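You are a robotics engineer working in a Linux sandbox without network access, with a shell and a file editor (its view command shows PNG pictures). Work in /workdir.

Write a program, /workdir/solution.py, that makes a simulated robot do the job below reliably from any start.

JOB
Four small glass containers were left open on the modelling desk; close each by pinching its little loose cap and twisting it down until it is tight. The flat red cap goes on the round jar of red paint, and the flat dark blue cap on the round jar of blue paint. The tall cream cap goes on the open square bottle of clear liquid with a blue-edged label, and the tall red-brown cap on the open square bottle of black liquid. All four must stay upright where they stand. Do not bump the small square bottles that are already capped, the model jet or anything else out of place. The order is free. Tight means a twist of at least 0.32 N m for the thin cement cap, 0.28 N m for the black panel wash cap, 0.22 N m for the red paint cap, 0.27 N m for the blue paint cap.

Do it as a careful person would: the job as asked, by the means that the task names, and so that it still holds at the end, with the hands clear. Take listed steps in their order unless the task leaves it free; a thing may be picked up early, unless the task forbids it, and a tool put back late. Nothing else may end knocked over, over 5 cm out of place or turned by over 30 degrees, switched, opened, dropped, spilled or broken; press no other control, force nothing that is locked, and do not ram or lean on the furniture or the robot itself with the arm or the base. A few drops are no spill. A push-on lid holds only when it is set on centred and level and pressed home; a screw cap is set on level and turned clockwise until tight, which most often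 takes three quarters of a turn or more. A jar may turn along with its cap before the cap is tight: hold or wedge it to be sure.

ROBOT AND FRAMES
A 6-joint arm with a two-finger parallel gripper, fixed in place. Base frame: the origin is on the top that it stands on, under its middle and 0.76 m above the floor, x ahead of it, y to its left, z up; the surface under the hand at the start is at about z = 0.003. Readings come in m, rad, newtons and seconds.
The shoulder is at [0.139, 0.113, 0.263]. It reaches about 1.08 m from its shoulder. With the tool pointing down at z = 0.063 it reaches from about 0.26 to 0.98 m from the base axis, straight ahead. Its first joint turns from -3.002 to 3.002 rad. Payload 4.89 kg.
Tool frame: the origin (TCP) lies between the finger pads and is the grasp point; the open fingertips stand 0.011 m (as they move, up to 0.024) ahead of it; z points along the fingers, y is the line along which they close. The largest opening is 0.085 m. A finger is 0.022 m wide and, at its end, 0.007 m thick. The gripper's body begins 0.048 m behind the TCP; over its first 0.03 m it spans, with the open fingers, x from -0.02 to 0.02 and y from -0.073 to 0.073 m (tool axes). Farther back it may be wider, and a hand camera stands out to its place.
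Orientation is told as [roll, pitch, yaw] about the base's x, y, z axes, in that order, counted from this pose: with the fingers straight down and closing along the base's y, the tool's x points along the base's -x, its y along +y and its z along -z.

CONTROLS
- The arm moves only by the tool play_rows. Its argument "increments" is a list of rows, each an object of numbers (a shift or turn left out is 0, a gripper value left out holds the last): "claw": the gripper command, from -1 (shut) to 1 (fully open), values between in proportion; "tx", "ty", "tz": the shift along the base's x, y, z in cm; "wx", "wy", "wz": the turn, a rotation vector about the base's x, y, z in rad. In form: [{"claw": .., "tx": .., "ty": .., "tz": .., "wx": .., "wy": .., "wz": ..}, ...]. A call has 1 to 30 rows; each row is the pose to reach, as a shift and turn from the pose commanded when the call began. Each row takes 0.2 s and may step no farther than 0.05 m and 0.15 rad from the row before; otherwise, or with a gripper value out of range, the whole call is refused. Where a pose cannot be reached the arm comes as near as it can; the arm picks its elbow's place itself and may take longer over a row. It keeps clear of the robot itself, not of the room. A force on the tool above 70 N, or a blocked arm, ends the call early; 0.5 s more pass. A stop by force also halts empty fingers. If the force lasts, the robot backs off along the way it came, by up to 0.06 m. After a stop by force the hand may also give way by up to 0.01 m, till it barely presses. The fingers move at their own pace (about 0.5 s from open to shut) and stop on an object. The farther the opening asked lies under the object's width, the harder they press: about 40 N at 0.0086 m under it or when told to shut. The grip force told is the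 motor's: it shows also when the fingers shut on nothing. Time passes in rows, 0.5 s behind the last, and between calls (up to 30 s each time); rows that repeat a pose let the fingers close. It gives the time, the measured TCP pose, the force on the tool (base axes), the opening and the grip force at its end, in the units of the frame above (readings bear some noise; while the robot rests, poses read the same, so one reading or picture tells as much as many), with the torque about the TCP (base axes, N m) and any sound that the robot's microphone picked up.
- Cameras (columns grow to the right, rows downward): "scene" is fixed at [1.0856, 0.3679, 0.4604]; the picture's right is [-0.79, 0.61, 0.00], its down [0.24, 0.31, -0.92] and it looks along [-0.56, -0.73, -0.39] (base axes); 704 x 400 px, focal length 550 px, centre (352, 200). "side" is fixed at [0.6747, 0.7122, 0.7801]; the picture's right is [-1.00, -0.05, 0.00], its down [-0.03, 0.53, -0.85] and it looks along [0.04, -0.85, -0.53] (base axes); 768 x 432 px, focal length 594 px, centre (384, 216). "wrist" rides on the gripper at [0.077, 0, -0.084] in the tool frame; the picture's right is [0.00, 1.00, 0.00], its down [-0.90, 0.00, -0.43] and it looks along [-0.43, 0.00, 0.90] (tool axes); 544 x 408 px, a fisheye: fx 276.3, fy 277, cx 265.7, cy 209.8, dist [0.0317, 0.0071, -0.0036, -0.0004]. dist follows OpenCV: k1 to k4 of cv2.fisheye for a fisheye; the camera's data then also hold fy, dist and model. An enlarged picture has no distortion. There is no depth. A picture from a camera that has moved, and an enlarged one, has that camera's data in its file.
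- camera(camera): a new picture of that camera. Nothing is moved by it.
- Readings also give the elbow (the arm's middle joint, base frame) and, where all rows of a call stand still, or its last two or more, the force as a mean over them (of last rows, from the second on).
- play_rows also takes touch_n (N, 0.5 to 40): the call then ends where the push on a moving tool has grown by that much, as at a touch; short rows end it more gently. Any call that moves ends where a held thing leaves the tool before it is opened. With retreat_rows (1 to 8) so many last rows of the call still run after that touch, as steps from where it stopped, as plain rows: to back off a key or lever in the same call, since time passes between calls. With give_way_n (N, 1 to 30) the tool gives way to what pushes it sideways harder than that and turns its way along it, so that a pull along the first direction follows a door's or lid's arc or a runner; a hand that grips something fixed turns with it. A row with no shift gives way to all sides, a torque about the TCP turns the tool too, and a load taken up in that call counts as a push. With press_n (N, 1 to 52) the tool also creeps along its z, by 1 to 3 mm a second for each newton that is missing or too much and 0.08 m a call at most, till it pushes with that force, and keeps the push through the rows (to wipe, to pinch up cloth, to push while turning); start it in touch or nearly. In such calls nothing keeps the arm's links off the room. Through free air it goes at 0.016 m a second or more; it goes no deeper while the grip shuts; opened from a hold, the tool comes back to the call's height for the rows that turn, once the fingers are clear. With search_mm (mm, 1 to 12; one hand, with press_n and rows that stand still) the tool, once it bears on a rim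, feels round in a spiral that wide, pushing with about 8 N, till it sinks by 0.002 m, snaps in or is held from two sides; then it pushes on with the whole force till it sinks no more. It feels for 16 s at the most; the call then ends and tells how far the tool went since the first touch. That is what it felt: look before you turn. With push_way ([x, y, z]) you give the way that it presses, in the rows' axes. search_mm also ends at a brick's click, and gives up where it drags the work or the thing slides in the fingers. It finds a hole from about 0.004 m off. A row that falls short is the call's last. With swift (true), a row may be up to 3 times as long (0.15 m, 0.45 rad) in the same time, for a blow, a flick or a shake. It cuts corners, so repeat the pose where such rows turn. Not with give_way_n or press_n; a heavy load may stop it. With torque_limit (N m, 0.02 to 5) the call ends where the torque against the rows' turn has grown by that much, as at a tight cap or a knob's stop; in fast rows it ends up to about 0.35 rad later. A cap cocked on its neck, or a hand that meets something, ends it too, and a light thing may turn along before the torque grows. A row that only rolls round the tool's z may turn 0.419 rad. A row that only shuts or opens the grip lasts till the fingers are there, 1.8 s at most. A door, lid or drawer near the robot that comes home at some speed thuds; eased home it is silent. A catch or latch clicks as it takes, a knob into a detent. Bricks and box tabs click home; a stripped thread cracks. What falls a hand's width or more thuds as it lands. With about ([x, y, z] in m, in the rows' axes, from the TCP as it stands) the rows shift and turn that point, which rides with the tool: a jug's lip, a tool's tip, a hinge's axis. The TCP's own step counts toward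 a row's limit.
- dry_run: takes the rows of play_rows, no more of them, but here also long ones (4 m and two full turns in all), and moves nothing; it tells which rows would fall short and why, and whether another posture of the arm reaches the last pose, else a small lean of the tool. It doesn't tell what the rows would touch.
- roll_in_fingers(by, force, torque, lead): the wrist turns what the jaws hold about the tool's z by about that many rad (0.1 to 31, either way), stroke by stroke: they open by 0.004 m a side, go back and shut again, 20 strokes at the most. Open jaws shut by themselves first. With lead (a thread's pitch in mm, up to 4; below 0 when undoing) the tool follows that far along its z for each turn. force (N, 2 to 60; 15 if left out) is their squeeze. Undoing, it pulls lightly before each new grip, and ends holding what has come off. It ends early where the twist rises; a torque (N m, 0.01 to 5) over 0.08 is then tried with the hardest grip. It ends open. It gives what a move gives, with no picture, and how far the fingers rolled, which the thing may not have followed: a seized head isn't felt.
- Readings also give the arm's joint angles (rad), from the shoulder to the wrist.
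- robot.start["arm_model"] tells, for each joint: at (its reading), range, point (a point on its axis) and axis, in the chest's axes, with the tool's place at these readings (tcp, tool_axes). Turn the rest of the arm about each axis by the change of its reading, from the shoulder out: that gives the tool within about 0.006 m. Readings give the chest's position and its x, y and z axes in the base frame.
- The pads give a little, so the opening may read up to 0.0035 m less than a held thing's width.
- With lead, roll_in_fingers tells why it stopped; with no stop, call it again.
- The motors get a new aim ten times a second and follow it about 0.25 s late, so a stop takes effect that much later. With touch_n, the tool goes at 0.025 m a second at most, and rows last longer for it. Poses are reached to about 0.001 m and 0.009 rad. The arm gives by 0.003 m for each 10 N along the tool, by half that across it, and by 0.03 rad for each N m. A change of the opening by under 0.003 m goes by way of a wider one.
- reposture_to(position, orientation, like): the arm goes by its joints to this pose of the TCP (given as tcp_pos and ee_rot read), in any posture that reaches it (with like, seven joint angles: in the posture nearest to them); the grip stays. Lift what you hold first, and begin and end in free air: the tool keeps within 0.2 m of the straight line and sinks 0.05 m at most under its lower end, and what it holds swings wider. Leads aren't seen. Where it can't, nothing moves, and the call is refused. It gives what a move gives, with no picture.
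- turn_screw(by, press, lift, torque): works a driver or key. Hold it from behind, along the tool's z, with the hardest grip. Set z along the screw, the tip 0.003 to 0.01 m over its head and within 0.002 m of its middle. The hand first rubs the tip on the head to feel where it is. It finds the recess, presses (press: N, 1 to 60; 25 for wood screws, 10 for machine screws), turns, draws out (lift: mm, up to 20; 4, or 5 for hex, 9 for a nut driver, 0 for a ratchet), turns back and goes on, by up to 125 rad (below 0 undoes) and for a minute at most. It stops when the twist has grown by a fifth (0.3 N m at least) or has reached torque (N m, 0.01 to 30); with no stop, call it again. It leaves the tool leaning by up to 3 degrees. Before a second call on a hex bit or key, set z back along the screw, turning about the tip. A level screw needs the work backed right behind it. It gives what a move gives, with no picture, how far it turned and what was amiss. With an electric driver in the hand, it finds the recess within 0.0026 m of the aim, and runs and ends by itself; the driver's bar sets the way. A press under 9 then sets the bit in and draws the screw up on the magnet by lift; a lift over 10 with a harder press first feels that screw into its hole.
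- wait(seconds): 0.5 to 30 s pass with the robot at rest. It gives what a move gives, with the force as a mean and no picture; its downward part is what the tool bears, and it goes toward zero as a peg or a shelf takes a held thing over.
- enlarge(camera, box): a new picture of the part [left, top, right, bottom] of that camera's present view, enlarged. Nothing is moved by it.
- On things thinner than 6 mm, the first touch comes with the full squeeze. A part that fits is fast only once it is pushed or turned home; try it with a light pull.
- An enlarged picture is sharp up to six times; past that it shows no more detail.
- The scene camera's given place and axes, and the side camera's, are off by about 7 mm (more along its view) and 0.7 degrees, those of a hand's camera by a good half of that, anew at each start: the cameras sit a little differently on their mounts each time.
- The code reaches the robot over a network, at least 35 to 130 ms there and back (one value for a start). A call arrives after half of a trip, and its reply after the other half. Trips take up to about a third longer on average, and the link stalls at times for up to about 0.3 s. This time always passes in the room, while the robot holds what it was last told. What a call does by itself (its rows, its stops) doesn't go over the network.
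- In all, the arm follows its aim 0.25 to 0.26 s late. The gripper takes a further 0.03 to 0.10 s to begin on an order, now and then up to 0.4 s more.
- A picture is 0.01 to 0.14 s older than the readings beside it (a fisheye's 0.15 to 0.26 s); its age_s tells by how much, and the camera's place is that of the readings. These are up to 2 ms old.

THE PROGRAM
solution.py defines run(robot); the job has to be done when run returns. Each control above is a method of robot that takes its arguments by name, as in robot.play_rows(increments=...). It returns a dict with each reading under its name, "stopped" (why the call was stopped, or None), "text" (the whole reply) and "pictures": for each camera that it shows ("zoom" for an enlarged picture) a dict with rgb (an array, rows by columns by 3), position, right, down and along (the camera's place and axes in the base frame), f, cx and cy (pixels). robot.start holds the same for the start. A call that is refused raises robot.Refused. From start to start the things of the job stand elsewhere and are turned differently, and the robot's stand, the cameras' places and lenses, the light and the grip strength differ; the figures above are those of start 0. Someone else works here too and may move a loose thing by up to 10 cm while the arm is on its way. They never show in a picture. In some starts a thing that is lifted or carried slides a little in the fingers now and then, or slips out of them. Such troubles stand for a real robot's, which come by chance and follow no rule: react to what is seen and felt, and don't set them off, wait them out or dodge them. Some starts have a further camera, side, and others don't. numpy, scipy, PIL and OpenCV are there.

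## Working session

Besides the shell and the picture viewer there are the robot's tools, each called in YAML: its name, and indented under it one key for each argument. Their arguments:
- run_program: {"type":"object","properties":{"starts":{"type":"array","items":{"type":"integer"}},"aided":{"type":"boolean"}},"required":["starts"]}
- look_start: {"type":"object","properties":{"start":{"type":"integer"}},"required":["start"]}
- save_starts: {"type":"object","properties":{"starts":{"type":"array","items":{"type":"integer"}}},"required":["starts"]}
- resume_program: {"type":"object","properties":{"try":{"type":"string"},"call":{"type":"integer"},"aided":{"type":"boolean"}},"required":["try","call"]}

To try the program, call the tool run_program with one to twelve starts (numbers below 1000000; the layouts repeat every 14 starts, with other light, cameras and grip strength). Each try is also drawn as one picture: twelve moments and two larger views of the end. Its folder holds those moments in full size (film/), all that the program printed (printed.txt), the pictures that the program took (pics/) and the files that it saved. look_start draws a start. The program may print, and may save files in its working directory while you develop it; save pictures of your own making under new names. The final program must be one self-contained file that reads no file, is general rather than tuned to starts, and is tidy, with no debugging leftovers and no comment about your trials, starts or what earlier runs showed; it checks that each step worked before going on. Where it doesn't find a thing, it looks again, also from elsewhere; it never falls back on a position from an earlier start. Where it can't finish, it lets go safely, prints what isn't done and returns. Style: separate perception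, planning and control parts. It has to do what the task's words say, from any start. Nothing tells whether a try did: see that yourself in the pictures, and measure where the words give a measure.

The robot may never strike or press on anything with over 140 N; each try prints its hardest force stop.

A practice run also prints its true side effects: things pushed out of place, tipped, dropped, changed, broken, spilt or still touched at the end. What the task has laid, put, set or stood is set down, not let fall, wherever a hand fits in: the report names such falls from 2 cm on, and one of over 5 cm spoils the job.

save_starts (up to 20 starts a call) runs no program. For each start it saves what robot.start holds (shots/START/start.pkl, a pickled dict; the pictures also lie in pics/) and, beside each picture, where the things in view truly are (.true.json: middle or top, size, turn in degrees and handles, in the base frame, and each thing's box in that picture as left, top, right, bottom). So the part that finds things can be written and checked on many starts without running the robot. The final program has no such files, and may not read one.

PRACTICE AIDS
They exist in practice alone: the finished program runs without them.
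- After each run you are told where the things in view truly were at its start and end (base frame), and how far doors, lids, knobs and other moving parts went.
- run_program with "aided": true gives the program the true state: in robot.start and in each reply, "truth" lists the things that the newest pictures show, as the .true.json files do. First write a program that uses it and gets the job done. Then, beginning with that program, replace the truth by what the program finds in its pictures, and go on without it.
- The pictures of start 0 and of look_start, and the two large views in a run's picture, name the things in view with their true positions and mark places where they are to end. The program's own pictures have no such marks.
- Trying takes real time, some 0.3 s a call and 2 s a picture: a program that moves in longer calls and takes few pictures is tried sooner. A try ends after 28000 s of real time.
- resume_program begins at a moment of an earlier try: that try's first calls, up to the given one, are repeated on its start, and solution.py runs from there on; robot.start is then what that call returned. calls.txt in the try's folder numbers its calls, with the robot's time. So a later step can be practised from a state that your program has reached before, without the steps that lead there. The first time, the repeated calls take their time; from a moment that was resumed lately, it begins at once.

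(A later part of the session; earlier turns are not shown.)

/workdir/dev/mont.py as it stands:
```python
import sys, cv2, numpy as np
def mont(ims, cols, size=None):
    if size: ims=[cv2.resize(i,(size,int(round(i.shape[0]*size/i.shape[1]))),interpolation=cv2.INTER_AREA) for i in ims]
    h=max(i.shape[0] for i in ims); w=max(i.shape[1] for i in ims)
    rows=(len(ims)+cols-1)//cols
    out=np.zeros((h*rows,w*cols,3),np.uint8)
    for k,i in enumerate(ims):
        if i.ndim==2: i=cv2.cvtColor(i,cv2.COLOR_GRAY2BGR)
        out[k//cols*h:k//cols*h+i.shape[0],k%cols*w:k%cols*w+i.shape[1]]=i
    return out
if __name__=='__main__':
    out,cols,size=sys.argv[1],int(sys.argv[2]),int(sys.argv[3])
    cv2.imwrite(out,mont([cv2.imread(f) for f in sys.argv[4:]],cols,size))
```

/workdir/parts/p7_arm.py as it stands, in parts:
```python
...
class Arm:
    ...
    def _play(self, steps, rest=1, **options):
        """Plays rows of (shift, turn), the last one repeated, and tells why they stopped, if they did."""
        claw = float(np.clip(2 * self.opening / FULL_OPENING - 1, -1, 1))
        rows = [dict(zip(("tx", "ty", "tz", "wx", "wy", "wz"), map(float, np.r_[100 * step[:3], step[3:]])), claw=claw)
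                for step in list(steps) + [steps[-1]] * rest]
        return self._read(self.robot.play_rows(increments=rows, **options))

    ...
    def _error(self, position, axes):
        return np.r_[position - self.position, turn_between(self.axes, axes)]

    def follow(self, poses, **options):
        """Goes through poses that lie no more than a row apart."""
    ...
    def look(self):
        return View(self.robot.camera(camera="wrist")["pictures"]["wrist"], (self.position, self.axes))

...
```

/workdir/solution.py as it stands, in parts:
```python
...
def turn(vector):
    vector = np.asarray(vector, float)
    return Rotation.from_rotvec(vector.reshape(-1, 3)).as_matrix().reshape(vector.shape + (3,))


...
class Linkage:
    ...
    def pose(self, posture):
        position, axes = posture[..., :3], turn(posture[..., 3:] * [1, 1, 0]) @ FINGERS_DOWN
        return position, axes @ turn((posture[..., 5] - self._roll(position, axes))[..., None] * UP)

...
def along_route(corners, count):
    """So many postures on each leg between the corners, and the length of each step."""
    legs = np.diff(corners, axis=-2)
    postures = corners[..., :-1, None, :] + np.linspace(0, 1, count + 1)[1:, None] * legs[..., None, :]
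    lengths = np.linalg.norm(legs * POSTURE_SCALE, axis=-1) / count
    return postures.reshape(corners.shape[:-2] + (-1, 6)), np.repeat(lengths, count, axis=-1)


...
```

```bash
cd /workdir && cat parts/p0* parts/p1*
```

```text
"""Puts the four loose caps on their containers and twists them tight."""

import itertools
from dataclasses import dataclass

import cv2
import numpy as np
from scipy import ndimage
from scipy.optimize import least_squares
from scipy.spatial import cKDTree
from scipy.spatial.transform import Rotation

PIXEL_ORIGIN = 0.5

# ======================================================================================
# Geometry: rotations, cameras, and the shapes of the arm and the hand
# ======================================================================================

UP = np.array([0.0, 0.0, 1.0])
FINGERS_DOWN = np.diag([-1.0, 1.0, -1.0])
FULL_OPENING = 0.085


def unit(v):
    v = np.asarray(v, float)
    return v / np.maximum(np.linalg.norm(v, axis=-1, keepdims=True), 1e-12)


def wrap(angle):
    return (angle + np.pi) % (2 * np.pi) - np.pi


def dot(a, b):
    return (a * b).sum(-1)


def turn(vector):
    vector = np.asarray(vector, float)
    return Rotation.from_rotvec(vector.reshape(-1, 3)).as_matrix().reshape(vector.shape + (3,))


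def turn_between(a, b):
    """The rotation vector that takes the axes a to the axes b."""
    return Rotation.from_matrix(b @ a.T).as_rotvec()


def heading(angle):
    return np.stack([np.cos(angle), np.sin(angle), np.zeros_like(angle)], -1)


def tool_axes(yaw, pitch=0.0, bank=0.0):
    """Fingers down and the camera looking along yaw, leant within the pads' plane (pitch) and across it (bank)."""
    return turn(np.multiply.outer(yaw, UP)) @ FINGERS_DOWN @ turn([bank, 0, 0]) @ turn([0, pitch, 0])


def at_height(point, z):
    return np.array([point[0], point[1], z])


def circle(centre, radius, count, axis=UP):
    """Points of a circle and their outward directions."""
    first = unit(np.cross(axis, UP if abs(axis[2]) < 0.9 else [0.0, -1.0, 0.0]))
    angles = np.linspace(0, 2 * np.pi, count, endpoint=False)
    outward = np.outer(np.cos(angles), first) + np.outer(np.sin(angles), np.cross(axis, first))
    return centre + radius * outward, outward


class View:
    """A picture with the pose and the lens of its camera."""

    def __init__(self, picture, tool=None):
        self.rgb = np.ascontiguousarray(picture["rgb"])
        self.given_position = np.array(picture["position"], float)
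        axes = np.array([picture["right"], picture["down"], picture["along"]], float).T
        self.given_axes = Rotation.from_matrix(axes).as_matrix()
        self.position, self.axes = self.given_position, self.given_axes
        self.focal = np.array([picture["f"], picture.get("fy", picture["f"])], float)
        self.centre = np.array([picture["cx"], picture["cy"]], float) - PIXEL_ORIGIN
        self.dist = np.array(picture["dist"], float) if picture.get("model") == "fisheye" else None
        self.size = np.array(self.rgb.shape[1::-1])
        self.tool = tool

    def remount(self, correction):
        """Applies a shift and a turn, in the camera's own axes, to its given pose."""
        self.position = self.given_position + self.given_axes @ correction[:3]
        self.axes = self.given_axes @ turn(correction[3:6])
        return self

    def _bend(self, angle):
        k, square = self.dist, angle * angle
        return 1 + square * (k[0] + square * (k[1] + square * (k[2] + square * k[3])))

    def project(self, points):
        local = (np.asarray(points) - self.position) @ self.axes
        across, depth = local[..., :2], local[..., 2:]
        if self.dist is None:
            plane = across / np.maximum(depth, 1e-4)
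        else:
            radius = np.hypot(across[..., :1], across[..., 1:]) + 1e-9
            angle = np.minimum(np.arctan2(radius, depth), 1.5)
            plane = across / radius * angle * self._bend(angle)
        return plane * self.focal + self.centre

    def local_rays(self, pixels):
        plane = (np.asarray(pixels, float) - self.centre) / self.focal
        if self.dist is None:
            return unit(np.concatenate([plane, np.ones_like(plane[..., :1])], -1))
        radius = np.hypot(plane[..., :1], plane[..., 1:]) + 1e-9
        angle = radius
        for _ in range(6):
            angle = radius / self._bend(angle)
        return np.concatenate([plane / radius * np.sin(angle), np.cos(angle)], -1)

    def rays(self, pixels):
        return self.local_rays(pixels) @ self.axes.T

    def on_level(self, pixels, z):
        rays = self.rays(pixels)
        return self.position + rays * (z - self.position[2]) / np.minimum(rays[..., 2:], -0.02)

    def inside(self, pixels, border=0):
        return ((pixels >= border) & (pixels <= self.size - 1 - border)).all(-1)


def sample(image, pixels):
    """Bilinear values of an image at an array of pixels."""
    pixels = np.asarray(pixels, np.float32)
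    flat = pixels.reshape(-1, 2)
    padded = np.resize(flat, (-(-len(flat) // 256), 256, 2))
    values = cv2.remap(image, padded, None, cv2.INTER_LINEAR, borderMode=cv2.BORDER_REPLICATE)
    return values.reshape((-1,) + image.shape[2:])[:len(flat)].reshape(pixels.shape[:-1] + image.shape[2:])


def knuckle(opening):
    """Tool y and z of the pivot that carries a finger."""
    swing = opening / 2 - 0.0057
    return 0.0132 + swing, np.sqrt(0.0575 ** 2 - swing ** 2) - 0.0775


def tip_ahead(opening):
    """How far the fingertips stand ahead of the TCP."""
    return knuckle(opening)[1] + 0.0445


def hand_boxes(opening):
    """The hand as boxes (x from, x to, |y| from, |y| to, z of the front) that reach back to the wrist."""
    y, z = knuckle(opening)
    pad = opening / 2
    elbow_y = 0.060 + 0.09 * opening
    links = [(y + 0.024 + share * (elbow_y - y - 0.018), z - 0.001 - 0.040 * max(share - 0.25, 0))
             for share in (0.0, 0.25, 0.5, 0.75, 1.0)]
    return np.array([(-0.011, 0.011, pad, pad + 0.0075, z + 0.0445),
                     (-0.011, 0.011, pad, pad + 0.0140, z + 0.0390),
                     (-0.020, 0.020, pad, y + 0.0080, z + 0.0080),
                     (-0.020, 0.020, 0.0, y + 0.0080, -0.048),
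                     (-0.020, 0.020, 0.0, 0.045, -0.060),
                     (-0.038, 0.038, 0.0, 0.038, -0.088),
                     (-0.056, 0.0, 0.0, 0.020, -0.074),
                     (0.060, 0.102, 0.0, 0.018, -0.076)]
                    + [(-0.015, 0.015, pad, outer, front) for outer, front in links])


def hand_clearance(points, position, axes, opening):
    """The least distance from the hand to any of the points (0 if one lies within it)."""
    if not len(points):
        return np.inf
    x, y, z = ((points - position) @ axes).T[:, :, None]
    boxes = hand_boxes(opening).T
    dx = np.maximum(np.maximum(boxes[0] - x, x - boxes[1]), 0)
    dy = np.maximum(np.maximum(boxes[2] - abs(y), abs(y) - boxes[3]), 0)
    dz = np.maximum(z - boxes[4], 0)
    return float(np.sqrt((dx * dx + dy * dy + dz * dz).min()))


HAND_BALLS = np.array([(0, 0, -0.125, 0.040), (0, 0, -0.090, 0.042), (-0.042, 0, -0.098, 0.030),
                       (0.082, 0, -0.097, 0.024), (0.052, 0, -0.115, 0.016), (0, 0, 0.010, 0.022)]
                      + [(0, side * y, z, radius) for side in (-1, 1) for y, z, radius in
                         ((0.052, -0.078, 0.018), (0.040, -0.045, 0.024), (0.018, -0.020, 0.024), (0.020, 0.010, 0.016))])


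class Linkage:
    """Closed-form kinematics of the arm with its elbow up, sized from the arm's own model.

    A posture is (x, y, z of the TCP, lean about x, lean about y, angle of the last joint).
    """

    def __init__(self, start):
        model = start["arm_model"]
        chest, chest_axes = np.array(start["chest position"]), np.array(start["chest axes"]).T
        base, shoulder, _, elbow, wrist1, wrist2, wrist3 = np.array(model["point"]) @ chest_axes.T + chest
        left = chest_axes @ model["axis"][1]
        link = chest_axes @ model["axis"][5]
        wrist3 = wrist2 + link * ((wrist3 - wrist2) @ link)
        self.base = base
        self.offsets = [(point - base) @ left for point in (shoulder, elbow, wrist2)]
        self.upper_arm = np.linalg.norm(np.cross(elbow - shoulder, left))
        self.forearm = np.linalg.norm(wrist1 - elbow)
        self.wrist = np.linalg.norm(wrist3 - wrist2)
        self.hand = np.linalg.norm(chest_axes @ model["tcp"] + chest - wrist3)
        self.roll_limit = min(abs(end) for end in model["range"][6]) - 0.2

    def _joints(self, position, along):
        """Points and axes of the six joints, and the slack left in the arm's reach."""
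        wrist3 = position - self.hand * along
        out = wrist3 - self.base
        aside = np.arcsin(np.minimum(self.offsets[2] / np.hypot(out[..., 0], out[..., 1]), 1.0))
        left = heading(np.arctan2(out[..., 1], out[..., 0]) - aside + np.pi / 2)
        link = unit(np.cross(along, left))
        wrist2 = wrist3 - self.wrist * link
        wrist1 = wrist2 - (self.offsets[2] - self.offsets[1]) * left
        root = self.base + self.offsets[1] * left
        span = np.linalg.norm(wrist1 - root, axis=-1, keepdims=True)
        ahead = (wrist1 - root) / span
        part = (self.upper_arm ** 2 - self.forearm ** 2 + span ** 2) / (2 * span)
        elbow = root + part * ahead + np.sqrt(np.maximum(self.upper_arm ** 2 - part ** 2, 0)) * np.cross(ahead, left)
        slack = np.minimum(self.upper_arm + self.forearm - span, span - 0.12)[..., 0]
        return (self.base, self.base + self.offsets[0] * left, elbow, wrist1, wrist2, wrist3), \
               (UP, left, left, left, link, along), slack

    def _roll(self, position, axes):
        left = self._joints(position, axes[..., 2])[1][1]
        return np.arctan2(dot(np.cross(left, axes[..., 1]), axes[..., 2]), dot(left, axes[..., 1]))

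    def posture(self, position, axes):
        tilt = np.cross(-UP, axes[..., 2])
        lean = unit(tilt) * np.arctan2(np.linalg.norm(tilt, axis=-1), -axes[..., 2, 2])[..., None]
        return np.concatenate([position, lean[..., :2], self._roll(position, axes)[..., None]], -1)

    def pose(self, posture):
        position, axes = posture[..., :3], turn(posture[..., 3:] * [1, 1, 0]) @ FINGERS_DOWN
        return position, axes @ turn((posture[..., 5] - self._roll(position, axes))[..., None] * UP)

    def balls(self, position, axes):
        """Centres and radii of balls that cover the arm and the hand, and the slack left in the reach."""
        (_, shoulder, elbow, wrist1, wrist2, wrist3), (_, left, _, _, link, along), slack = \
            self._joints(position, axes[..., 2])
        outer_elbow = elbow + (self.offsets[0] - self.offsets[1]) * left
        forearm = elbow + 0.09 * unit(wrist1 - elbow)
        tubes = ((shoulder, outer_elbow, 0.059, 0.059, 9), (outer_elbow + 0.015 * left, elbow, 0.060, 0.060, 6),
                 (elbow, forearm, 0.060, 0.042, 4), (forearm, wrist1, 0.041, 0.041, 12),
                 (wrist1 - 0.036 * left, wrist2, 0.041, 0.042, 7), (wrist2 - 0.020 * link, wrist3, 0.043, 0.043, 4),
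                 (wrist3 - 0.020 * along, wrist3 + 0.085 * along, 0.043, 0.043, 4))
        centres = [np.linspace(a, b, count, axis=-2) for a, b, _, _, count in tubes]
        radii = [np.linspace(first, last, count) for _, _, first, last, count in tubes]
        hand = position[..., None, :] + HAND_BALLS[:, :3] @ np.swapaxes(axes, -1, -2)
        return np.concatenate(centres + [hand], -2), np.concatenate(radii + [HAND_BALLS[:, 3]]), slack

    def jacobian(self, position, axes):
        points, joint_axes, _ = self._joints(position, axes[:, 2])
        return np.vstack([np.cross(joint_axes, position - np.array(points)).T, np.transpose(joint_axes)])
```

```bash
cd /workdir && cat parts/p2* parts/p6*
```

```text
# ======================================================================================
# Perception of the room: the desk lamp and the work mat
# ======================================================================================

# The shape of the lamp, about the spot under its shade.
LAMP_RODS = (((-0.198, -0.340, 0.000), (-0.229, -0.220, 0.500), 0.012),
             ((-0.229, -0.220, 0.500), (-0.047, 0.028, 0.303), 0.010))
SHADE_AXIS = np.array([(0.0, 0.052, 0.300), (0.0, -0.050, 0.260)])
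SHADE_PROFILE = ((0.0, 0.027), (0.2, 0.029), (0.35, 0.046), (0.5, 0.060), (0.7, 0.074), (0.85, 0.081), (1.0, 0.086))


def lamp_surface(per_ring, rod_rings):
    """Points on the lamp and their outward directions, in its own frame."""
    parts = []
    for a, b, radius in LAMP_RODS:
        for centre in np.linspace(a, b, rod_rings):
            parts.append(circle(centre, radius, max(per_ring // 2, 6), unit(np.subtract(b, a))))
    back, rim = SHADE_AXIS
    axis = unit(rim - back)
    shares, radii = np.array(SHADE_PROFILE).T
    slopes = np.gradient(radii, shares * np.linalg.norm(rim - back))
    rings = list(zip(shares, radii, slopes)) + [(0.0, radii[0], 2.0), (1.0, radii[-1], -0.6), (1.0, radii[-1], -2.5)]
    for share, radius, slope in rings:
        points, outward = circle(back + share * (rim - back), radius, per_ring, axis)
        parts.append((points, unit(outward - slope * axis)))
    return np.vstack([p for p, _ in parts]), np.vstack([n for _, n in parts])


def placed(points, places, shift=1.0):
    """The points at each of the places (x, y, yaw)."""
    x, y, yaw = np.atleast_2d(places).T[:, :, None]
    c, s = np.cos(yaw), np.sin(yaw)
    return np.stack(np.broadcast_arrays(c * points[:, 0] - s * points[:, 1] + shift * x,
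                                        s * points[:, 0] + c * points[:, 1] + shift * y, points[:, 2]), -1)


def darkness(view):
    value = view.rgb.max(2).astype(np.float32)
    level = np.log(value + 6) - np.log(np.percentile(value, 90))
    return cv2.GaussianBlur(np.clip((-1.1 - level) / 0.7, 0, 1).astype(np.float32), (0, 0), 0.8)


def lamp_scores(views, darks, places, surface, reach):
    """How well the lamp's outline, put at each of the places, parts dark from light."""
    scores = np.zeros(len(places))
    for first in range(0, len(places), 500):
        batch = places[first:first + 500]
        points, outward = placed(surface[0], batch), placed(surface[1], batch, 0.0)
        for view, dark in zip(views, darks):
            grazing = np.exp(-((unit(points - view.position) * outward).sum(-1) / 0.3) ** 2)
            inner, outer = view.project(points - min(reach, 0.009) * outward), view.project(points + reach * outward)
            seen = view.inside(inner) & view.inside(outer)
            within = sample(dark, inner)
            value = grazing * (within - sample(dark, outer)) + 0.15 * (within - 0.7)
            scores[first:first + 500] += (seen * value).sum(1)
    return scores / len(surface[0])


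def find_lamp(views):
    """The place (x, y, yaw) of the black desk lamp in the fixed views, and the strength of the match."""
    darks = [darkness(view) for view in views]
    spots = np.array(list(itertools.product(np.arange(-0.1, 1.1, 0.015), np.arange(-0.9, 0.9, 0.015),
                                            [SHADE_AXIS[:, 2].mean()])))
    possible = np.zeros(len(spots), bool)
    for view, dark in zip(views, darks):
        pixels = view.project(spots)
        possible |= view.inside(pixels) & (sample(cv2.erode(dark, np.ones((15, 15))), pixels) > 0.5)
    places = np.array([(x, y, yaw) for x, y, _ in spots[possible] for yaw in np.arange(0, 2 * np.pi, np.pi / 18)])
    if not len(places):
        return None, 0.0
    steps = np.array(list(itertools.product((-1, 0, 1), repeat=3))) * [1, 1, 3]
    for detail, reach, step, kept in (((10, 8), 0.022, 0.008, 60), ((16, 14), 0.014, 0.005, 20),
                                      ((24, 20), 0.008, 0.003, 6), ((24, 20), 0.006, 0.0015, 2),
                                      ((24, 20), 0.006, 0.0, 1)):
        scores = lamp_scores(views, darks, places, lamp_surface(*detail), reach)
        best = np.argsort(-scores)[:kept]
        places = (places[best, None] + step * steps).reshape(-1, 3)
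    return places[0], scores.max()


def mat_mask(view):
    hue, saturation, value = cv2.cvtColor(cv2.GaussianBlur(view.rgb, (0, 0), 1), cv2.COLOR_RGB2HSV).transpose(2, 0, 1)
    return (hue > 98) & (hue < 122) & (saturation > 150) & (value > 50)


def find_mat(views, desk_level):
    """The middle of the blue work mat and the direction of its long side."""
    cell = 0.01
    grid = np.stack(np.meshgrid(np.arange(-0.3, 1.3, cell), np.arange(-1.0, 1.0, cell), [desk_level], indexing="ij"), -1)[:, :, 0]
    blue = np.zeros(grid.shape[:2], bool)
    for view in views:
        pixels = view.project(grid)
        blue |= view.inside(pixels) & (sample(mat_mask(view).astype(np.float32), pixels) > 0.5)
    labels, count = ndimage.label(ndimage.binary_closing(blue, iterations=2))
    if not count:
        return None
    sizes = np.bincount(labels.ravel())[1:]
    if sizes.max() * cell ** 2 < 0.012:
        return None
    largest = grid[labels == sizes.argmax() + 1].mean(0)
    parts = [k + 1 for k, size in enumerate(sizes)
             if size > 0.15 * sizes.max() and np.linalg.norm(grid[labels == k + 1].mean(0) - largest) < 0.35]
    middle, sides, degrees = cv2.minAreaRect(grid[np.isin(labels, parts)][:, :2].astype(np.float32))
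    return at_height(middle, desk_level), np.radians(degrees + (90 if sides[1] > sides[0] else 0))




# ======================================================================================
# Planning: clearance, routes and the poses to look and to work from
# ======================================================================================

WIDE_BERTH = 0.035
GAZE = unit([-0.18, 0.0, 1.0])
POSTURE_SCALE = np.array([1, 1, 1, 0.26, 0.26, 0.08])


class Obstacles:
    """What the arm has to keep clear of: the lamp, the wall and the things on the desk."""

    def __init__(self, linkage, lamp, wall):
        self.linkage = linkage
        self.lamp = cKDTree(placed(lamp_surface(60, 70)[0], lamp)[0])
        self.wall = wall
        self.clutter = None
        self.ceiling_of_clutter = 0.16

    def of_arm(self, position, axes):
        """The room that the arm and the hand have from the lamp, the wall and the end of the reach."""
        centres, radii, slack = self.linkage.balls(position, axes)
        to_lamp = np.minimum(self.lamp.query(centres, distance_upper_bound=0.13)[0], 0.13)
        to_wall = centres @ self.wall[:3] + self.wall[3]
        return np.minimum((np.minimum(to_lamp, to_wall) - radii).min(-1), 2 * slack)

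    def of_posture(self, postures):
        position, axes = self.linkage.pose(postures)
        hand = position[..., None, :] + HAND_BALLS[:, :3] @ np.swapaxes(axes, -1, -2)
        if self.clutter is None:
            to_clutter = hand[..., 2] - self.ceiling_of_clutter
        else:
            to_clutter = np.minimum(self.clutter.query(hand, distance_upper_bound=0.1)[0], hand[..., 2])
        return np.minimum(self.of_arm(position, axes), (to_clutter - HAND_BALLS[:, 3]).min(-1))


def along_route(corners, count):
    """So many postures on each leg between the corners, and the length of each step."""
    legs = np.diff(corners, axis=-2)
    postures = corners[..., :-1, None, :] + np.linspace(0, 1, count + 1)[1:, None] * legs[..., None, :]
    lengths = np.linalg.norm(legs * POSTURE_SCALE, axis=-1) / count
    return postures.reshape(corners.shape[:-2] + (-1, 6)), np.repeat(lengths, count, axis=-1)


def plan_route(obstacles, start, goal):
    """Corners of a short route that gives everything a wide berth, or None if there is no free one."""
    ends = obstacles.of_posture(np.array([start, goal]))

    def tightest(corners):
        return obstacles.of_posture(along_route(corners, 60)[0]).min()

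    def costs(routes):
        postures, lengths = along_route(routes, 14)
        lack = np.maximum(WIDE_BERTH - obstacles.of_posture(postures), 0) / WIDE_BERTH
        return (lengths * (1 + 40 * lack ** 2 + 200 * lack ** 6)).sum(-1)

    route = np.array([start, goal])
    if tightest(route) >= min(WIDE_BERTH, ends.min()) - 0.002:
        return route
    chance = np.random.default_rng(0)
    spread = np.array([0.12, 0.12, 0.06, 0.15, 0.15, 0.6]) * [[0], [0.6], [1], [0.6], [0]]
    routes = start + np.array([0, 0.1, 0.5, 0.9, 1])[None, :, None] * (goal - start)
    for effort in range(3):
        for scale in np.geomspace(1.0, 0.08, 10 + 6 * effort):
            parents = routes[chance.integers(len(routes), size=70 * (effort + 1))]
            changed = chance.random(parents.shape) < max(scale, 0.4)
            routes = np.concatenate([routes, parents + scale * spread * changed * chance.normal(size=parents.shape)])
            routes[:, 1:-1, 5] = routes[:, 1:-1, 5].clip(-obstacles.linkage.roll_limit, obstacles.linkage.roll_limit)
            routes = routes[np.argsort(costs(routes))[:6]]
        if tightest(routes[0]) >= min(WIDE_BERTH / 2, ends.min()) - 0.003:
            break
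    return routes[0] if tightest(routes[0]) >= min(0.004, ends.min() - 0.004) else None


def plan_view(obstacles, lens, target, distance, yaw, pitch, berth):
    """The free posture that shows the target to the hand's camera most nearly as asked, or None."""
    yaws = yaw + np.radians(np.arange(-180, 180, 10))
    options = []
    for other_pitch, farther in itertools.product(pitch + np.arange(-0.45, 0.5, 0.15), (0.0, 0.03, 0.06, 0.1)):
        axes = tool_axes(yaws, other_pitch)
        postures = obstacles.linkage.posture(target - axes @ (lens + (distance + farther) * GAZE), axes)
        cost = abs(yaws - yaw) + 3 * abs(other_pitch - pitch) + 15 * farther
        free = (abs(postures[:, 5]) < obstacles.linkage.roll_limit) & (obstacles.of_posture(postures) >= berth)
        options += zip(cost[free], postures[free])
    return min(options, key=lambda option: option[0])[1] if options else None
```

```bash
cd /workdir && cat parts/p7* dev/e14.py dev/load.py dev/aid.py
```

```text
# ======================================================================================
# Control: the arm, the fingers and the hand's camera
# ======================================================================================

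JOINT_GIVE = np.array([0.27, 0.27, 0.27, 0.53, 0.53, 0.53]) * 1e-3
TOOL_GIVE = 0.32e-3


class Arm:
    """Drives the robot in absolute poses and keeps its latest readings."""

    def __init__(self, robot):
        self.robot = robot
        self.linkage = Linkage(robot.start)
        self.opening = FULL_OPENING
        self._read(robot.start)

    def _read(self, reply):
        self.position = np.array(reply["tcp_pos"], float)
        self.axes = Rotation.from_euler("xyz", reply["ee_rot"]).as_matrix() @ FINGERS_DOWN
        self.force = np.array(reply["force"], float)
        self.width = reply["width"]
        self.roll = reply["joint angles"][-1]
        return reply.get("stopped")

    def _play(self, steps, rest=1, **options):
        """Plays rows of (shift, turn), the last one repeated, and tells why they stopped, if they did."""
        claw = float(np.clip(2 * self.opening / FULL_OPENING - 1, -1, 1))
        rows = [dict(zip(("tx", "ty", "tz", "wx", "wy", "wz"), map(float, np.r_[100 * step[:3], step[3:]])), claw=claw)
                for step in list(steps) + [steps[-1]] * rest]
        return self._read(self.robot.play_rows(increments=rows, **options))

    def _ramp(self, step, count, **options):
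        return self._play(np.linspace(0, 1, count + 1)[1:, None] * step, **options)

    def _error(self, position, axes):
        return np.r_[position - self.position, turn_between(self.axes, axes)]

    def follow(self, poses, **options):
        """Goes through poses that lie no more than a row apart."""
        calls = -(-len(poses) // 18)
        for part in np.array_split(np.arange(len(poses)), calls):
            stopped = self._play([self._error(*poses[k]) for k in part], **options)
            if stopped:
                return stopped
        return None

    def move(self, position, axes=None, pace=0.03, **options):
        """Goes straight to a pose, by no more than pace in a row."""
        error = self._error(position, self.axes if axes is None else axes)
        count = int(max(np.linalg.norm(error[:3]) / pace, np.linalg.norm(error[3:]) / 0.12)) + 1
        return self.follow([(self.position + share * error[:3], turn(share * error[3:]) @ self.axes)
                            for share in np.linspace(0, 1, count + 1)[1:]], **options)

    def posture(self):
        return self.linkage.posture(self.position, self.axes)

    def travel(self, route, pace=0.035):
        """Goes along the corners of a route."""
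        poses = []
        for a, b in zip(route, route[1:]):
            swing = np.linalg.norm(b[3:5] - a[3:5]) + abs(b[5] - a[5]) + 2.5 * np.linalg.norm(b[:2] - a[:2])
            count = int(max(np.linalg.norm(b[:3] - a[:3]) / pace, swing / 0.13)) + 1
            poses += zip(*self.linkage.pose(np.linspace(a, b, count + 1)[1:]))
        return self.follow(poses)

    def look(self):
        return View(self.robot.camera(camera="wrist")["pictures"]["wrist"], (self.position, self.axes))

    def settle(self, position, axes):
        """Takes out what is left of the error in the pose."""
        for _ in range(4):
            error = self._error(position, axes)
            if np.linalg.norm(error[:2]) < 0.0004 and abs(error[2]) < 0.001 and np.linalg.norm(error[3:]) < 0.007:
                break
            self.move(self.position + 0.8 * error[:3], turn(0.8 * error[3:]) @ self.axes)

    def set_opening(self, opening):
        self.opening = opening
        self._play([np.zeros(6)])

    def roll_to(self, roll):
        """Turns the free hand about its own axis."""
        angle = roll - self.roll
        return self._ramp(np.r_[0, 0, 0, angle * self.axes[:, 2]], int(abs(angle) / 0.35) + 1)

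    def _flex(self):
        """How far the tool gives for each newton that pushes it up."""
        jacobian = self.linkage.jacobian(self.position, self.axes)
        return jacobian @ (JOINT_GIVE * jacobian[2]) + np.r_[TOOL_GIVE * UP, 0, 0, 0]

    def press(self, force):
        """Bears straight down with this force, leaning against the arm's flex so that nothing is dragged."""
        for _ in range(6):
            missing = force - self.force[2]
            if abs(missing) < 1.5 and np.linalg.norm(self.force[:2]) < 2.5:
                break
            step = -self._flex() * (missing * 0.85 if missing > 10 else missing)
            step[:2] += 0.18e-3 * self.force[:2]
            if self._ramp(step, int(abs(missing) / 8) + 1, rest=3):
                break
        return self.force[2]

    def relieve(self):
        """Takes the load off whatever the tool bears on."""
        for _ in range(3):
            if self.force[2] < 3:
                break
            self._ramp(self._flex() * self.force[2], int(self.force[2] / 12) + 1, rest=2)

    def twist(self, angle, pace, sink, torque):
        """Turns clockwise while sinking; tells whether the torque grew by as much before the turn was done."""
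        stopped = self._ramp(np.r_[-sink * UP, -angle * UP], min(int(angle / pace) + 1, 28), rest=2, torque_limit=torque)
        return stopped
import pickle
def run(robot):
    a=Arm(robot); L=a.linkage; log=[]; T={t['name']:t for t in robot.start['truth']}
    yaw=np.pi/4*(a.position[0]<0.15); Rm=turn(UP*yaw); mat=np.array([0.679,-0.148,0.004])
    if yaw: mat=(mat-[0.6,-0.43,0])@Rm.T+[0.7283,0.1202,0]
    if np.linalg.norm(a.position[:2]-[0.5458,0.1539])<0.01: mat[0]+=0.05
    D=lambda P: (np.array(P,float)-[0.679,-0.148,0.004])@Rm.T+mat
    lamp=np.r_[D([0.395,-0.19,0])[:2],yaw]; n=Rm[:,1]
    O=Obstacles(L,lamp,np.r_[n,-n@D([0.5,-0.55,0])]); O.ceiling_of_clutter=0.12
    w=View(robot.start['pictures']['wrist']); lens=a.axes.T@(w.position-a.position)
    log.append(('start',robot.start,None,None))
    def go(g):
        r=plan_route(O,a.posture(),g)
        if r is None: print('no route',g); return False
        s=a.travel(r)
        if s: print('STOP',s,a.position)
        return True
    def shot(tag,target=None,half=0):
        if target is None: rep=robot.camera(camera='wrist'); pic=rep['pictures']['wrist']
        else:
            w.position=a.position+a.axes@lens; w.axes=a.axes@mount
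            u=w.project(target); h=277*half/np.linalg.norm(target-w.position)
            rep=robot.enlarge(camera='wrist',box=[int(u[0]-h),max(int(u[1]-h),0),int(u[0]+h),int(u[1]+h)]); pic=rep['pictures']['zoom']
        for t in rep.get('truth',[]): T[t['name']]=t
        log.append((tag,pic,(a.position,a.axes),a.opening))
    mount=a.axes.T@w.axes
    try:
        a.set_opening(0.02)
        for yw in (np.pi*0.95,np.pi*1.22):
            g=plan_view(O,lens,D([0.36,-0.22,0.24]),0.42,yaw+yw,-0.9,0.05); print('lamp view',g)
            if g is not None and go(g): shot('lamp')
        O.ceiling_of_clutter=0.15; k=0
        for row,v in enumerate((-0.06,0.08,0.21,0.34)):
            for u in (-0.21,-0.07,0.07,0.21)[::1-2*(row%2)]:
                g=plan_view(O,lens,mat+Rm@[u,-v,0],0.33,yaw+(np.pi,np.pi/2,0,-np.pi/2)[row]+0.3*(k%2*2-1),(0.25,-0.1)[k%2],0.03); k+=1
                if g is not None and go(g): shot('survey')
                else: print('skipped',u,v)
        O.wall=np.r_[n,-n@D([0.5,-0.586,0])]; O.ceiling_of_clutter=0.09
        tall=[np.c_[circle(D([x,y,z]),r,20)[0]] for x,y,z,r in ((0.978,-0.432,0.178,0.03),(0.85,-0.526,0.115,0.02),(0.902,-0.526,0.115,0.02),(0.974,-0.528,0.13,0.04),(1.0,-0.34,0.12,0.06),(0.56,-0.24,0.125,0.06),(0.70,-0.16,0.1,0.06),(0.70,-0.3,0.075,0.06),(0.8,-0.1,0.09,0.04),(1.03,-0.26,0.13,0.03))]
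        O.clutter=cKDTree(np.vstack(tall))
        for name in ('red paint cap','black panel wash cap','blue paint cap','blue paint jar','thin cement','black panel wash','red paint jar','thin cement cap'):
            if name not in T: print('unseen',name); continue
            c=np.array(T[name]['centre']); c[2]=T[name]['foot_top_z'][1]-0.005
            for yw in (-2.1,0,2.1):
                g=plan_view(O,lens,c,0.18,yaw+np.pi/2+yw,0.0,0.02)
                if g is not None and go(g): shot('fish '+name); shot('zoom '+name,c,0.042)
                else: print('no view',name,yw)
        go(np.r_[D([0.7,-0.1,0.25]),0,0,0]); robot.camera(camera='scene'); robot.camera(camera='side')
    finally:
        pickle.dump((log,T),open('data.pkl','wb'))
import glob,pickle,sys,json,os
sys.path.insert(0,'/workdir/dev')
for _f in sorted(glob.glob('/workdir/parts/p*.py')): exec(compile(open(_f).read(),_f,'exec'))
from mont import mont
def start_of(i): return pickle.load(open(f'/workdir/shots/{i}/start.pkl','rb'))
def truth(i):
    T={}
    for f in glob.glob(f'/workdir/shots/{i}/pics/*.true.json'):
        for t in json.load(open(f))['things']: T[t['name']]=t
    return T
def desk(i,P):
    P=np.array(P,float)
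    if i%14==4: return P+[0.05,0,0]
    if i%14==13: return (P-[0.6,-0.43,0])@turn(UP*np.pi/4).T+[0.7283,0.1202,0]
    return P
def axes_of(e): return Rotation.from_euler('xyz',e).as_matrix()@FINGERS_DOWN
def true_lamp(i): return np.r_[desk(i,[0.395,-0.19,0])[:2],np.pi/4*(i%14==13)]
def true_wall(i,y=-0.586):
    n=heading(np.pi/2+np.pi/4*(i%14==13)); return np.r_[n,-n@desk(i,[0.5,y,0])]
import pickle
_play0=Arm._play
def _play(s,steps,rest=1,**o):
    r=_play0(s,steps,rest,**o)
    import inspect
    who=[f.function for f in inspect.stack()[1:4] if not f.function.startswith('_')][0]
    if r or who not in ('follow',) or o: print(who,'p',(s.position*1000).round(1),'tilt',(s.axes[:2,2]*1000).round(),'roll',round(np.degrees(s.roll),1),'F',s.force,'w',s.width,(r or '')[:60])
    return r
Arm._play=_play
def truth_of(robot,*names,cams=('side',),show=True):
    out={}
    for c in cams:
        for t in robot.camera(camera=c).get('truth',[]): out[t['name']]=t
    if show: print('     ',*[f"{n}: {out[n]['centre']} y{out[n].get('yaw')} t{out[n].get('tilt')}" for n in names if n in out])
    return out
```

View /workdir/start0/pics/000_side.png

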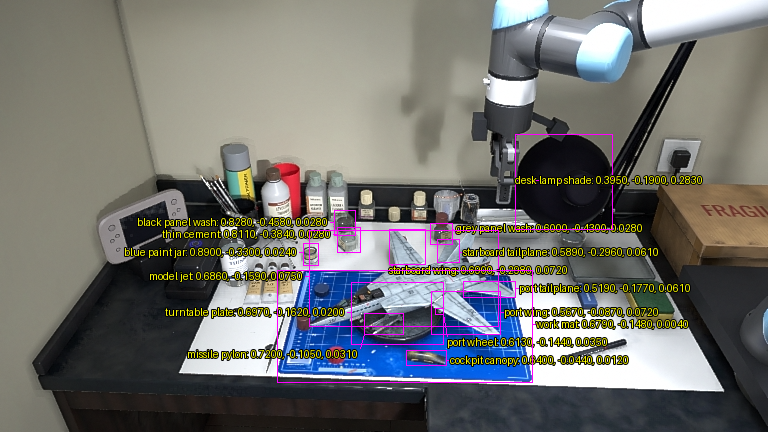

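View /workdir/start0/pics/000_scene.png

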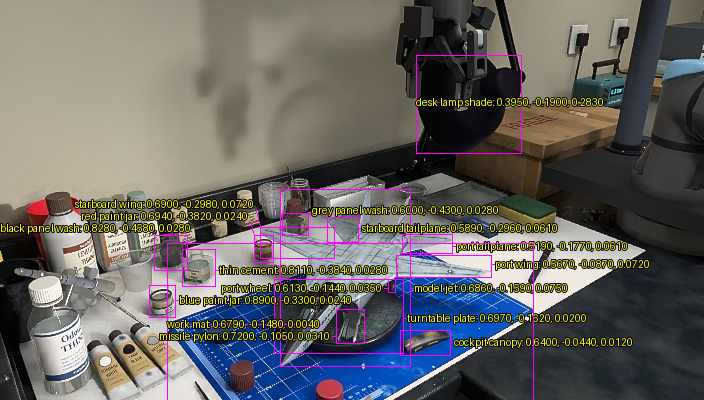

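View /workdir/start0/pics/000_wrist.png

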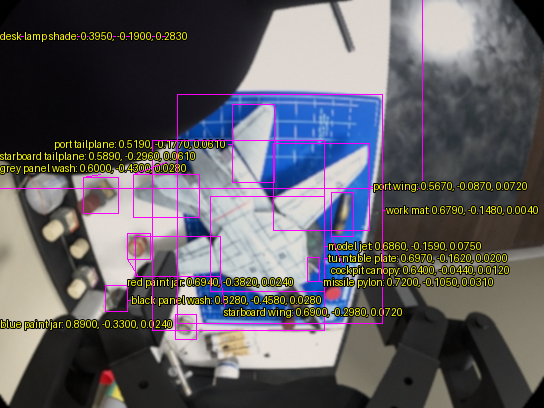

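```bash
cd /workdir && cat runs/016_start5/printed.txt | tail -20; cat runs/016_start5/calls.txt | tail -20 | cut -c1-250; ls runs/016_start5 runs/016_start5/pics
```

```text
  File "solution.py", line 595, in run
    if g is not None and go(g): shot('survey')
                         ~~^^^
  File "solution.py", line 574, in go
    s=a.travel(r)
  File "solution.py", line 510, in travel
    return self.follow(poses)
           ~~~~~~~~~~~^^^^^^^
  File "solution.py", line 488, in follow
    stopped = self._play([self._error(*poses[k]) for k in part], **options)
  File "solution.py", line 476, in _play
    return self._read(self.robot.play_rows(increments=rows, **options))
                      ~~~~~~~~~~~~~~~~~~~~^^^^^^^^^^^^^^^^^^^^^^^^^^^^
    return self._answer()
           ~~~~~~~~~~~~^^
Refused: row 8 steps farther than a row can; nothing moved
1 1.4 s play_rows
2 9.2 s play_rows
3 12.8 s play_rows
4 16.4 s play_rows
5 19.7 s play_rows
6 19.8 s camera
7 22.2 s play_rows
8 22.3 s camera
9 26.0 s play_rows
runs/016_start5:
calls.txt
data.pkl
film
film.png
pics
printed.txt
solution.py

runs/016_start5/pics:
000_scene.json
000_scene.png
000_side.json
000_side.png
000_wrist.json
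000_wrist.png
008_wrist.json
008_wrist.png
011_wrist.json
011_wrist.png
```

```bash
cd /workdir && python - <<'E'
s=open('parts/p7_arm.py').read()
a=s.index('    def follow(self'); b=s.index('    def look(self')
s=s[:a]+'''    def follow(self, positions, axes, pace, **options):
        """Goes through closely spaced poses, by no more than pace in a row."""
        while len(positions):
            steps = np.c_[positions - self.position, Rotation.from_matrix(axes @ self.axes.T).as_rotvec()]
            rows = [np.zeros(6)]
            for done, step in enumerate(steps, 1):
                following = steps[done] - rows[-1] if done < len(steps) else np.full(6, np.inf)
                if np.linalg.norm(following[:3]) > pace or np.linalg.norm(following[3:]) > 0.14:
                    rows.append(step)
                    if len(rows) > 26 or np.linalg.norm(step[3:]) > 2.6:
                        break
            stopped = self._play(rows[1:], **options)
            if stopped:
                return stopped
            positions, axes = positions[done:], axes[done:]
        return None

    def move(self, position, axes=None, pace=0.03, **options):
        """Goes straight to a pose."""
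        steps = np.linspace(0, 1, 151)[1:, None] * self._error(position, self.axes if axes is None else axes)
        return self.follow(self.position + steps[:, :3], turn(steps[:, 3:]) @ self.axes, pace, **options)

    def posture(self):
        return self.linkage.posture(self.position, self.axes)

    def travel(self, route, pace=0.04):
        """Goes along the corners of a route."""
        return self.follow(*self.linkage.pose(along_route(route, 300)[0]), pace)

'''+s[b:]
open('parts/p7_arm.py','w').write(s)
E
cat parts/p0* parts/p1* parts/p2* parts/p6* parts/p7* dev/e14.py > solution.py
```

```text
(no output)
```

run_program:
  starts: [5,13]
  aided: true

```text
start 5: the program ran to its end; ended at 243 s after 128 calls; force stops 0; side effects: none; picture: runs/017_start5/film.png
truly, at the start (base frame, m): black panel wash middle [0.523, -0.403, 0.028], turned 1.0 degrees; thin cement middle [0.83, -0.393, 0.028], turned -163.0 degrees; red paint jar middle [0.733, -0.351, 0.024], turned 38.0 degrees; blue paint jar middle [0.89, -0.33, 0.024], turned 180.0 degrees; grey panel wash middle [0.6, -0.43, 0.028], turned -150.0 degrees; desk lamp arm middle [0.204, -0.402, 0.309], turned to 0.0 degrees (shut 0.0, open 75.0); desk lamp shade middle [0.395, -0.19, 0.283], turned to 0.0 degrees (shut 0.0, open 45.0); paint dish middle [0.3, -0.43, 0.013], turned 180.0 degrees; parts tray middle [0.245, -0.33, 0.012], turned 180.0 degrees; desk lamp plug middle [0.04, -0.574, 0.155], turned 180.0 degrees; pipette middle [0.444, -0.444, 0.039], turned 135.0 degrees; pipette middle [0.448, -0.461, 0.036], turned -90.0 degrees; pipette middle [0.444, -0.457, 0.026], turned -93.0 degrees; pipette middle [0.442, -0.487, 0.029], turned -97.0 degrees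; pipette middle [0.453, -0.482, 0.033], turned -89.0 degrees; pipette middle [0.441, -0.478, 0.024], turned -93.0 degrees
truly, at the end (base frame, m): black panel wash middle [0.523, -0.403, 0.028], turned 1.0 degrees; thin cement middle [0.83, -0.393, 0.028], turned -163.0 degrees; red paint jar middle [0.733, -0.351, 0.024], turned 38.0 degrees; blue paint jar middle [0.89, -0.33, 0.024], turned 180.0 degrees; grey panel wash middle [0.6, -0.43, 0.028], turned -150.0 degrees; model jet middle [0.686, -0.16, 0.075], turned -150.0 degrees; port wing middle [0.567, -0.087, 0.072], turned -138.0 degrees; missile pylon middle [0.72, -0.105, 0.031], turned -136.0 degrees; port wheel middle [0.613, -0.144, 0.035], turned -150.0 degrees; turntable plate middle [0.697, -0.162, 0.02], turned to -0.0 degrees (shut 0.0, open 360.0); cockpit canopy middle [0.64, -0.045, 0.012], turned 172.0 degrees; work mat middle [0.679, -0.148, 0.004], turned 180.0 degrees; starboard wing middle [0.69, -0.299, 0.072], turned 18.0 degrees; red paint cap middle [0.8, -0.04, 0.012], turned 180.0 degrees; port tailplane middle [0.519, -0.177, 0.061], turned to 0.0 degrees (shut 0.0, open 16.0); black panel wash cap middle [0.87, -0.12, 0.018], turned 180.0 degrees
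truly, parts that move: desk lamp arm turns from 0 (shut) to 75 (open) degrees: 0 at the start, 0 to 0 on the way, 0 at the end; desk lamp shade turns from 0 (shut) to 45 (open) degrees: 0 at the start, 0 to 0 on the way, 0 at the end; port tailplane turns from 0 (shut) to 16 (open) degrees: 0 at the start, 0 to 0 on the way, 0 at the end; starboard tailplane turns from 0 (shut) to 16 (open) degrees: 0 at the start, 0 to 0 on the way, 0 at the end; turntable plate turns from 0 (shut) to 360 (open) degrees: -0 at the start, -0 to -0 on the way, -0 at the end; port wing spar turns from 48 (shut) to 0 (open) degrees: 0 at the start, 0 to 0 on the way, 0 at the end; airbrush trigger slides from 0 (shut) to 3 (open) mm: -0 at the start, -0 to -0 on the way, -0 at the end; starboard wing spar turns from 48 (shut) to 0 (open) degrees: 0 at the start, 0 to 0 on the way, 0 at the end
lamp view [ 0.61171694 -0.17102208  0.44540615 -0.1717281   0.88346447  2.77563747]
lamp view [ 0.55755785 -0.05650337  0.44540615 -0.57368159  0.69346192  2.57200022]

start 13: the program ran to its end; ended at 236 s after 130 calls; force stops 0; side effects: none; picture: runs/017_start13/film.png
truly, at the start (base frame, m): black panel wash middle [0.8, 0.261, 0.028], turned -167.0 degrees; thin cement middle [0.842, 0.203, 0.028], turned -175.0 degrees; red paint jar middle [0.658, 0.091, 0.024], turned -23.0 degrees; blue paint jar middle [0.863, 0.396, 0.024], turned -135.0 degrees; grey panel wash middle [0.728, 0.12, 0.028], turned -105.0 degrees; desk lamp shade middle [0.413, 0.145, 0.283], turned to 0.0 degrees (shut 0.0, open 45.0); desk lamp arm middle [0.429, -0.14, 0.309], turned to 0.0 degrees (shut 0.0, open 75.0); sponge middle [0.286, -0.004, 0.019]; lid middle [0.273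, 0.142, 0.009], turned -136.0 degrees; masking marker middle [0.294, 0.191, 0.009], turned -135.0 degrees; sanding block middle [0.382, 0.064, 0.011], turned -45.0 degrees
truly, at the end (base frame, m): black panel wash middle [0.8, 0.261, 0.028], turned -167.0 degrees; thin cement middle [0.842, 0.203, 0.028], turned -175.0 degrees; red paint jar middle [0.658, 0.091, 0.024], turned -23.0 degrees; blue paint jar middle [0.863, 0.396, 0.024], turned -135.0 degrees; grey panel wash middle [0.728, 0.12, 0.028], turned -105.0 degrees; model jet middle [0.598, 0.372, 0.075], turned -105.0 degrees; port wing middle [0.462, 0.339, 0.072], turned -93.0 degrees; missile pylon middle [0.583, 0.435, 0.031], turned -91.0 degrees; port wheel middle [0.535, 0.332, 0.035], turned -105.0 degrees; turntable plate middle [0.607, 0.378, 0.02], turned to -0.0 degrees (shut 0.0, open 360.0); paint turntable middle [0.607, 0.378, 0.009], turned -135.0 degrees; cockpit canopy middle [0.484, 0.421, 0.012], turned -143.0 degrees; work mat middle [0.585, 0.375, 0.004], turned -135.0 degrees; starboard wing middle [0.699, 0.277, 0.072], turned 63.0 degrees; red paint cap middle [0.594, 0.537, 0.012], turned -135.0 degrees; port tailplane middle [0.492, 0.242, 0.061], turned to 0.0 degrees (shut 0.0, open 16.0)
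truly, parts that move: desk lamp shade turns from 0 (shut) to 45 (open) degrees: 0 at the start, 0 to 0 on the way, 0 at the end; desk lamp arm turns from 0 (shut) to 75 (open) degrees: 0 at the start, 0 to 0 on the way, 0 at the end; port tailplane turns from 0 (shut) to 16 (open) degrees: 0 at the start, 0 to 0 on the way, 0 at the end; starboard tailplane turns from 0 (shut) to 16 (open) degrees: 0 at the start, 0 to 0 on the way, 0 at the end; turntable plate turns from 0 (shut) to 360 (open) degrees: -0 at the start, -0 to -0 on the way, -0 at the end; port wing spar turns from 48 (shut) to 0 (open) degrees: 0 at the start, 0 to 0 on the way, 0 at the end; airbrush trigger slides from 0 (shut) to 3 (open) mm: -0 at the start, -0 to -0 on the way, -0 at the end; starboard wing spar turns from 48 (shut) to 0 (open) degrees: 0 at the start, 0 to 0 on the way, 0 at the end
lamp view [ 0.51500196  0.3325502   0.44528655 -0.82219091  0.36606298  2.75820198]
lamp view [ 0.43502565  0.35380965  0.44528655 -0.89600577  0.08469748  2.63053075]
```

```bash
cd /workdir && cat > dev/v1.py <<'E'
from load import *
import sys
log,T=pickle.load(open(sys.argv[1]+'/data.pkl','rb'))
def m(ims,cols,f,w=None):
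    if w: ims=[cv2.resize(i,(w,int(w*i.shape[0]/i.shape[1])),interpolation=cv2.INTER_AREA) for i in ims]
    while len(ims)%cols: ims.append(ims[0]*0)
    cv2.imwrite(f,np.vstack([np.hstack(ims[i:i+cols]) for i in range(0,len(ims),cols)])[...,::-1])
m([p['rgb'] for t,p,_,_ in log if t in('lamp','survey')],4,'tmp/a.png',480)
m([p['rgb'] for t,p,_,_ in log if t.startswith('zoom')],6,'tmp/b.png',330)
print(len(log), T['red paint jar'])
E
cd dev; python -c "
import sys; sys.argv=['','/workdir/runs/017_start5']; import os; os.chdir('/workdir'); sys.path.insert(0,'dev'); exec(open('dev/v1.py').read())"
```

```text
67 {'name': 'red paint jar', 'centre': [0.733, -0.351, 0.024], 'size': [0.032, 0.032, 0.042], 'yaw': 38.0, 'tilt': 0, 'foot_top_z': [0.003, 0.045]}
```

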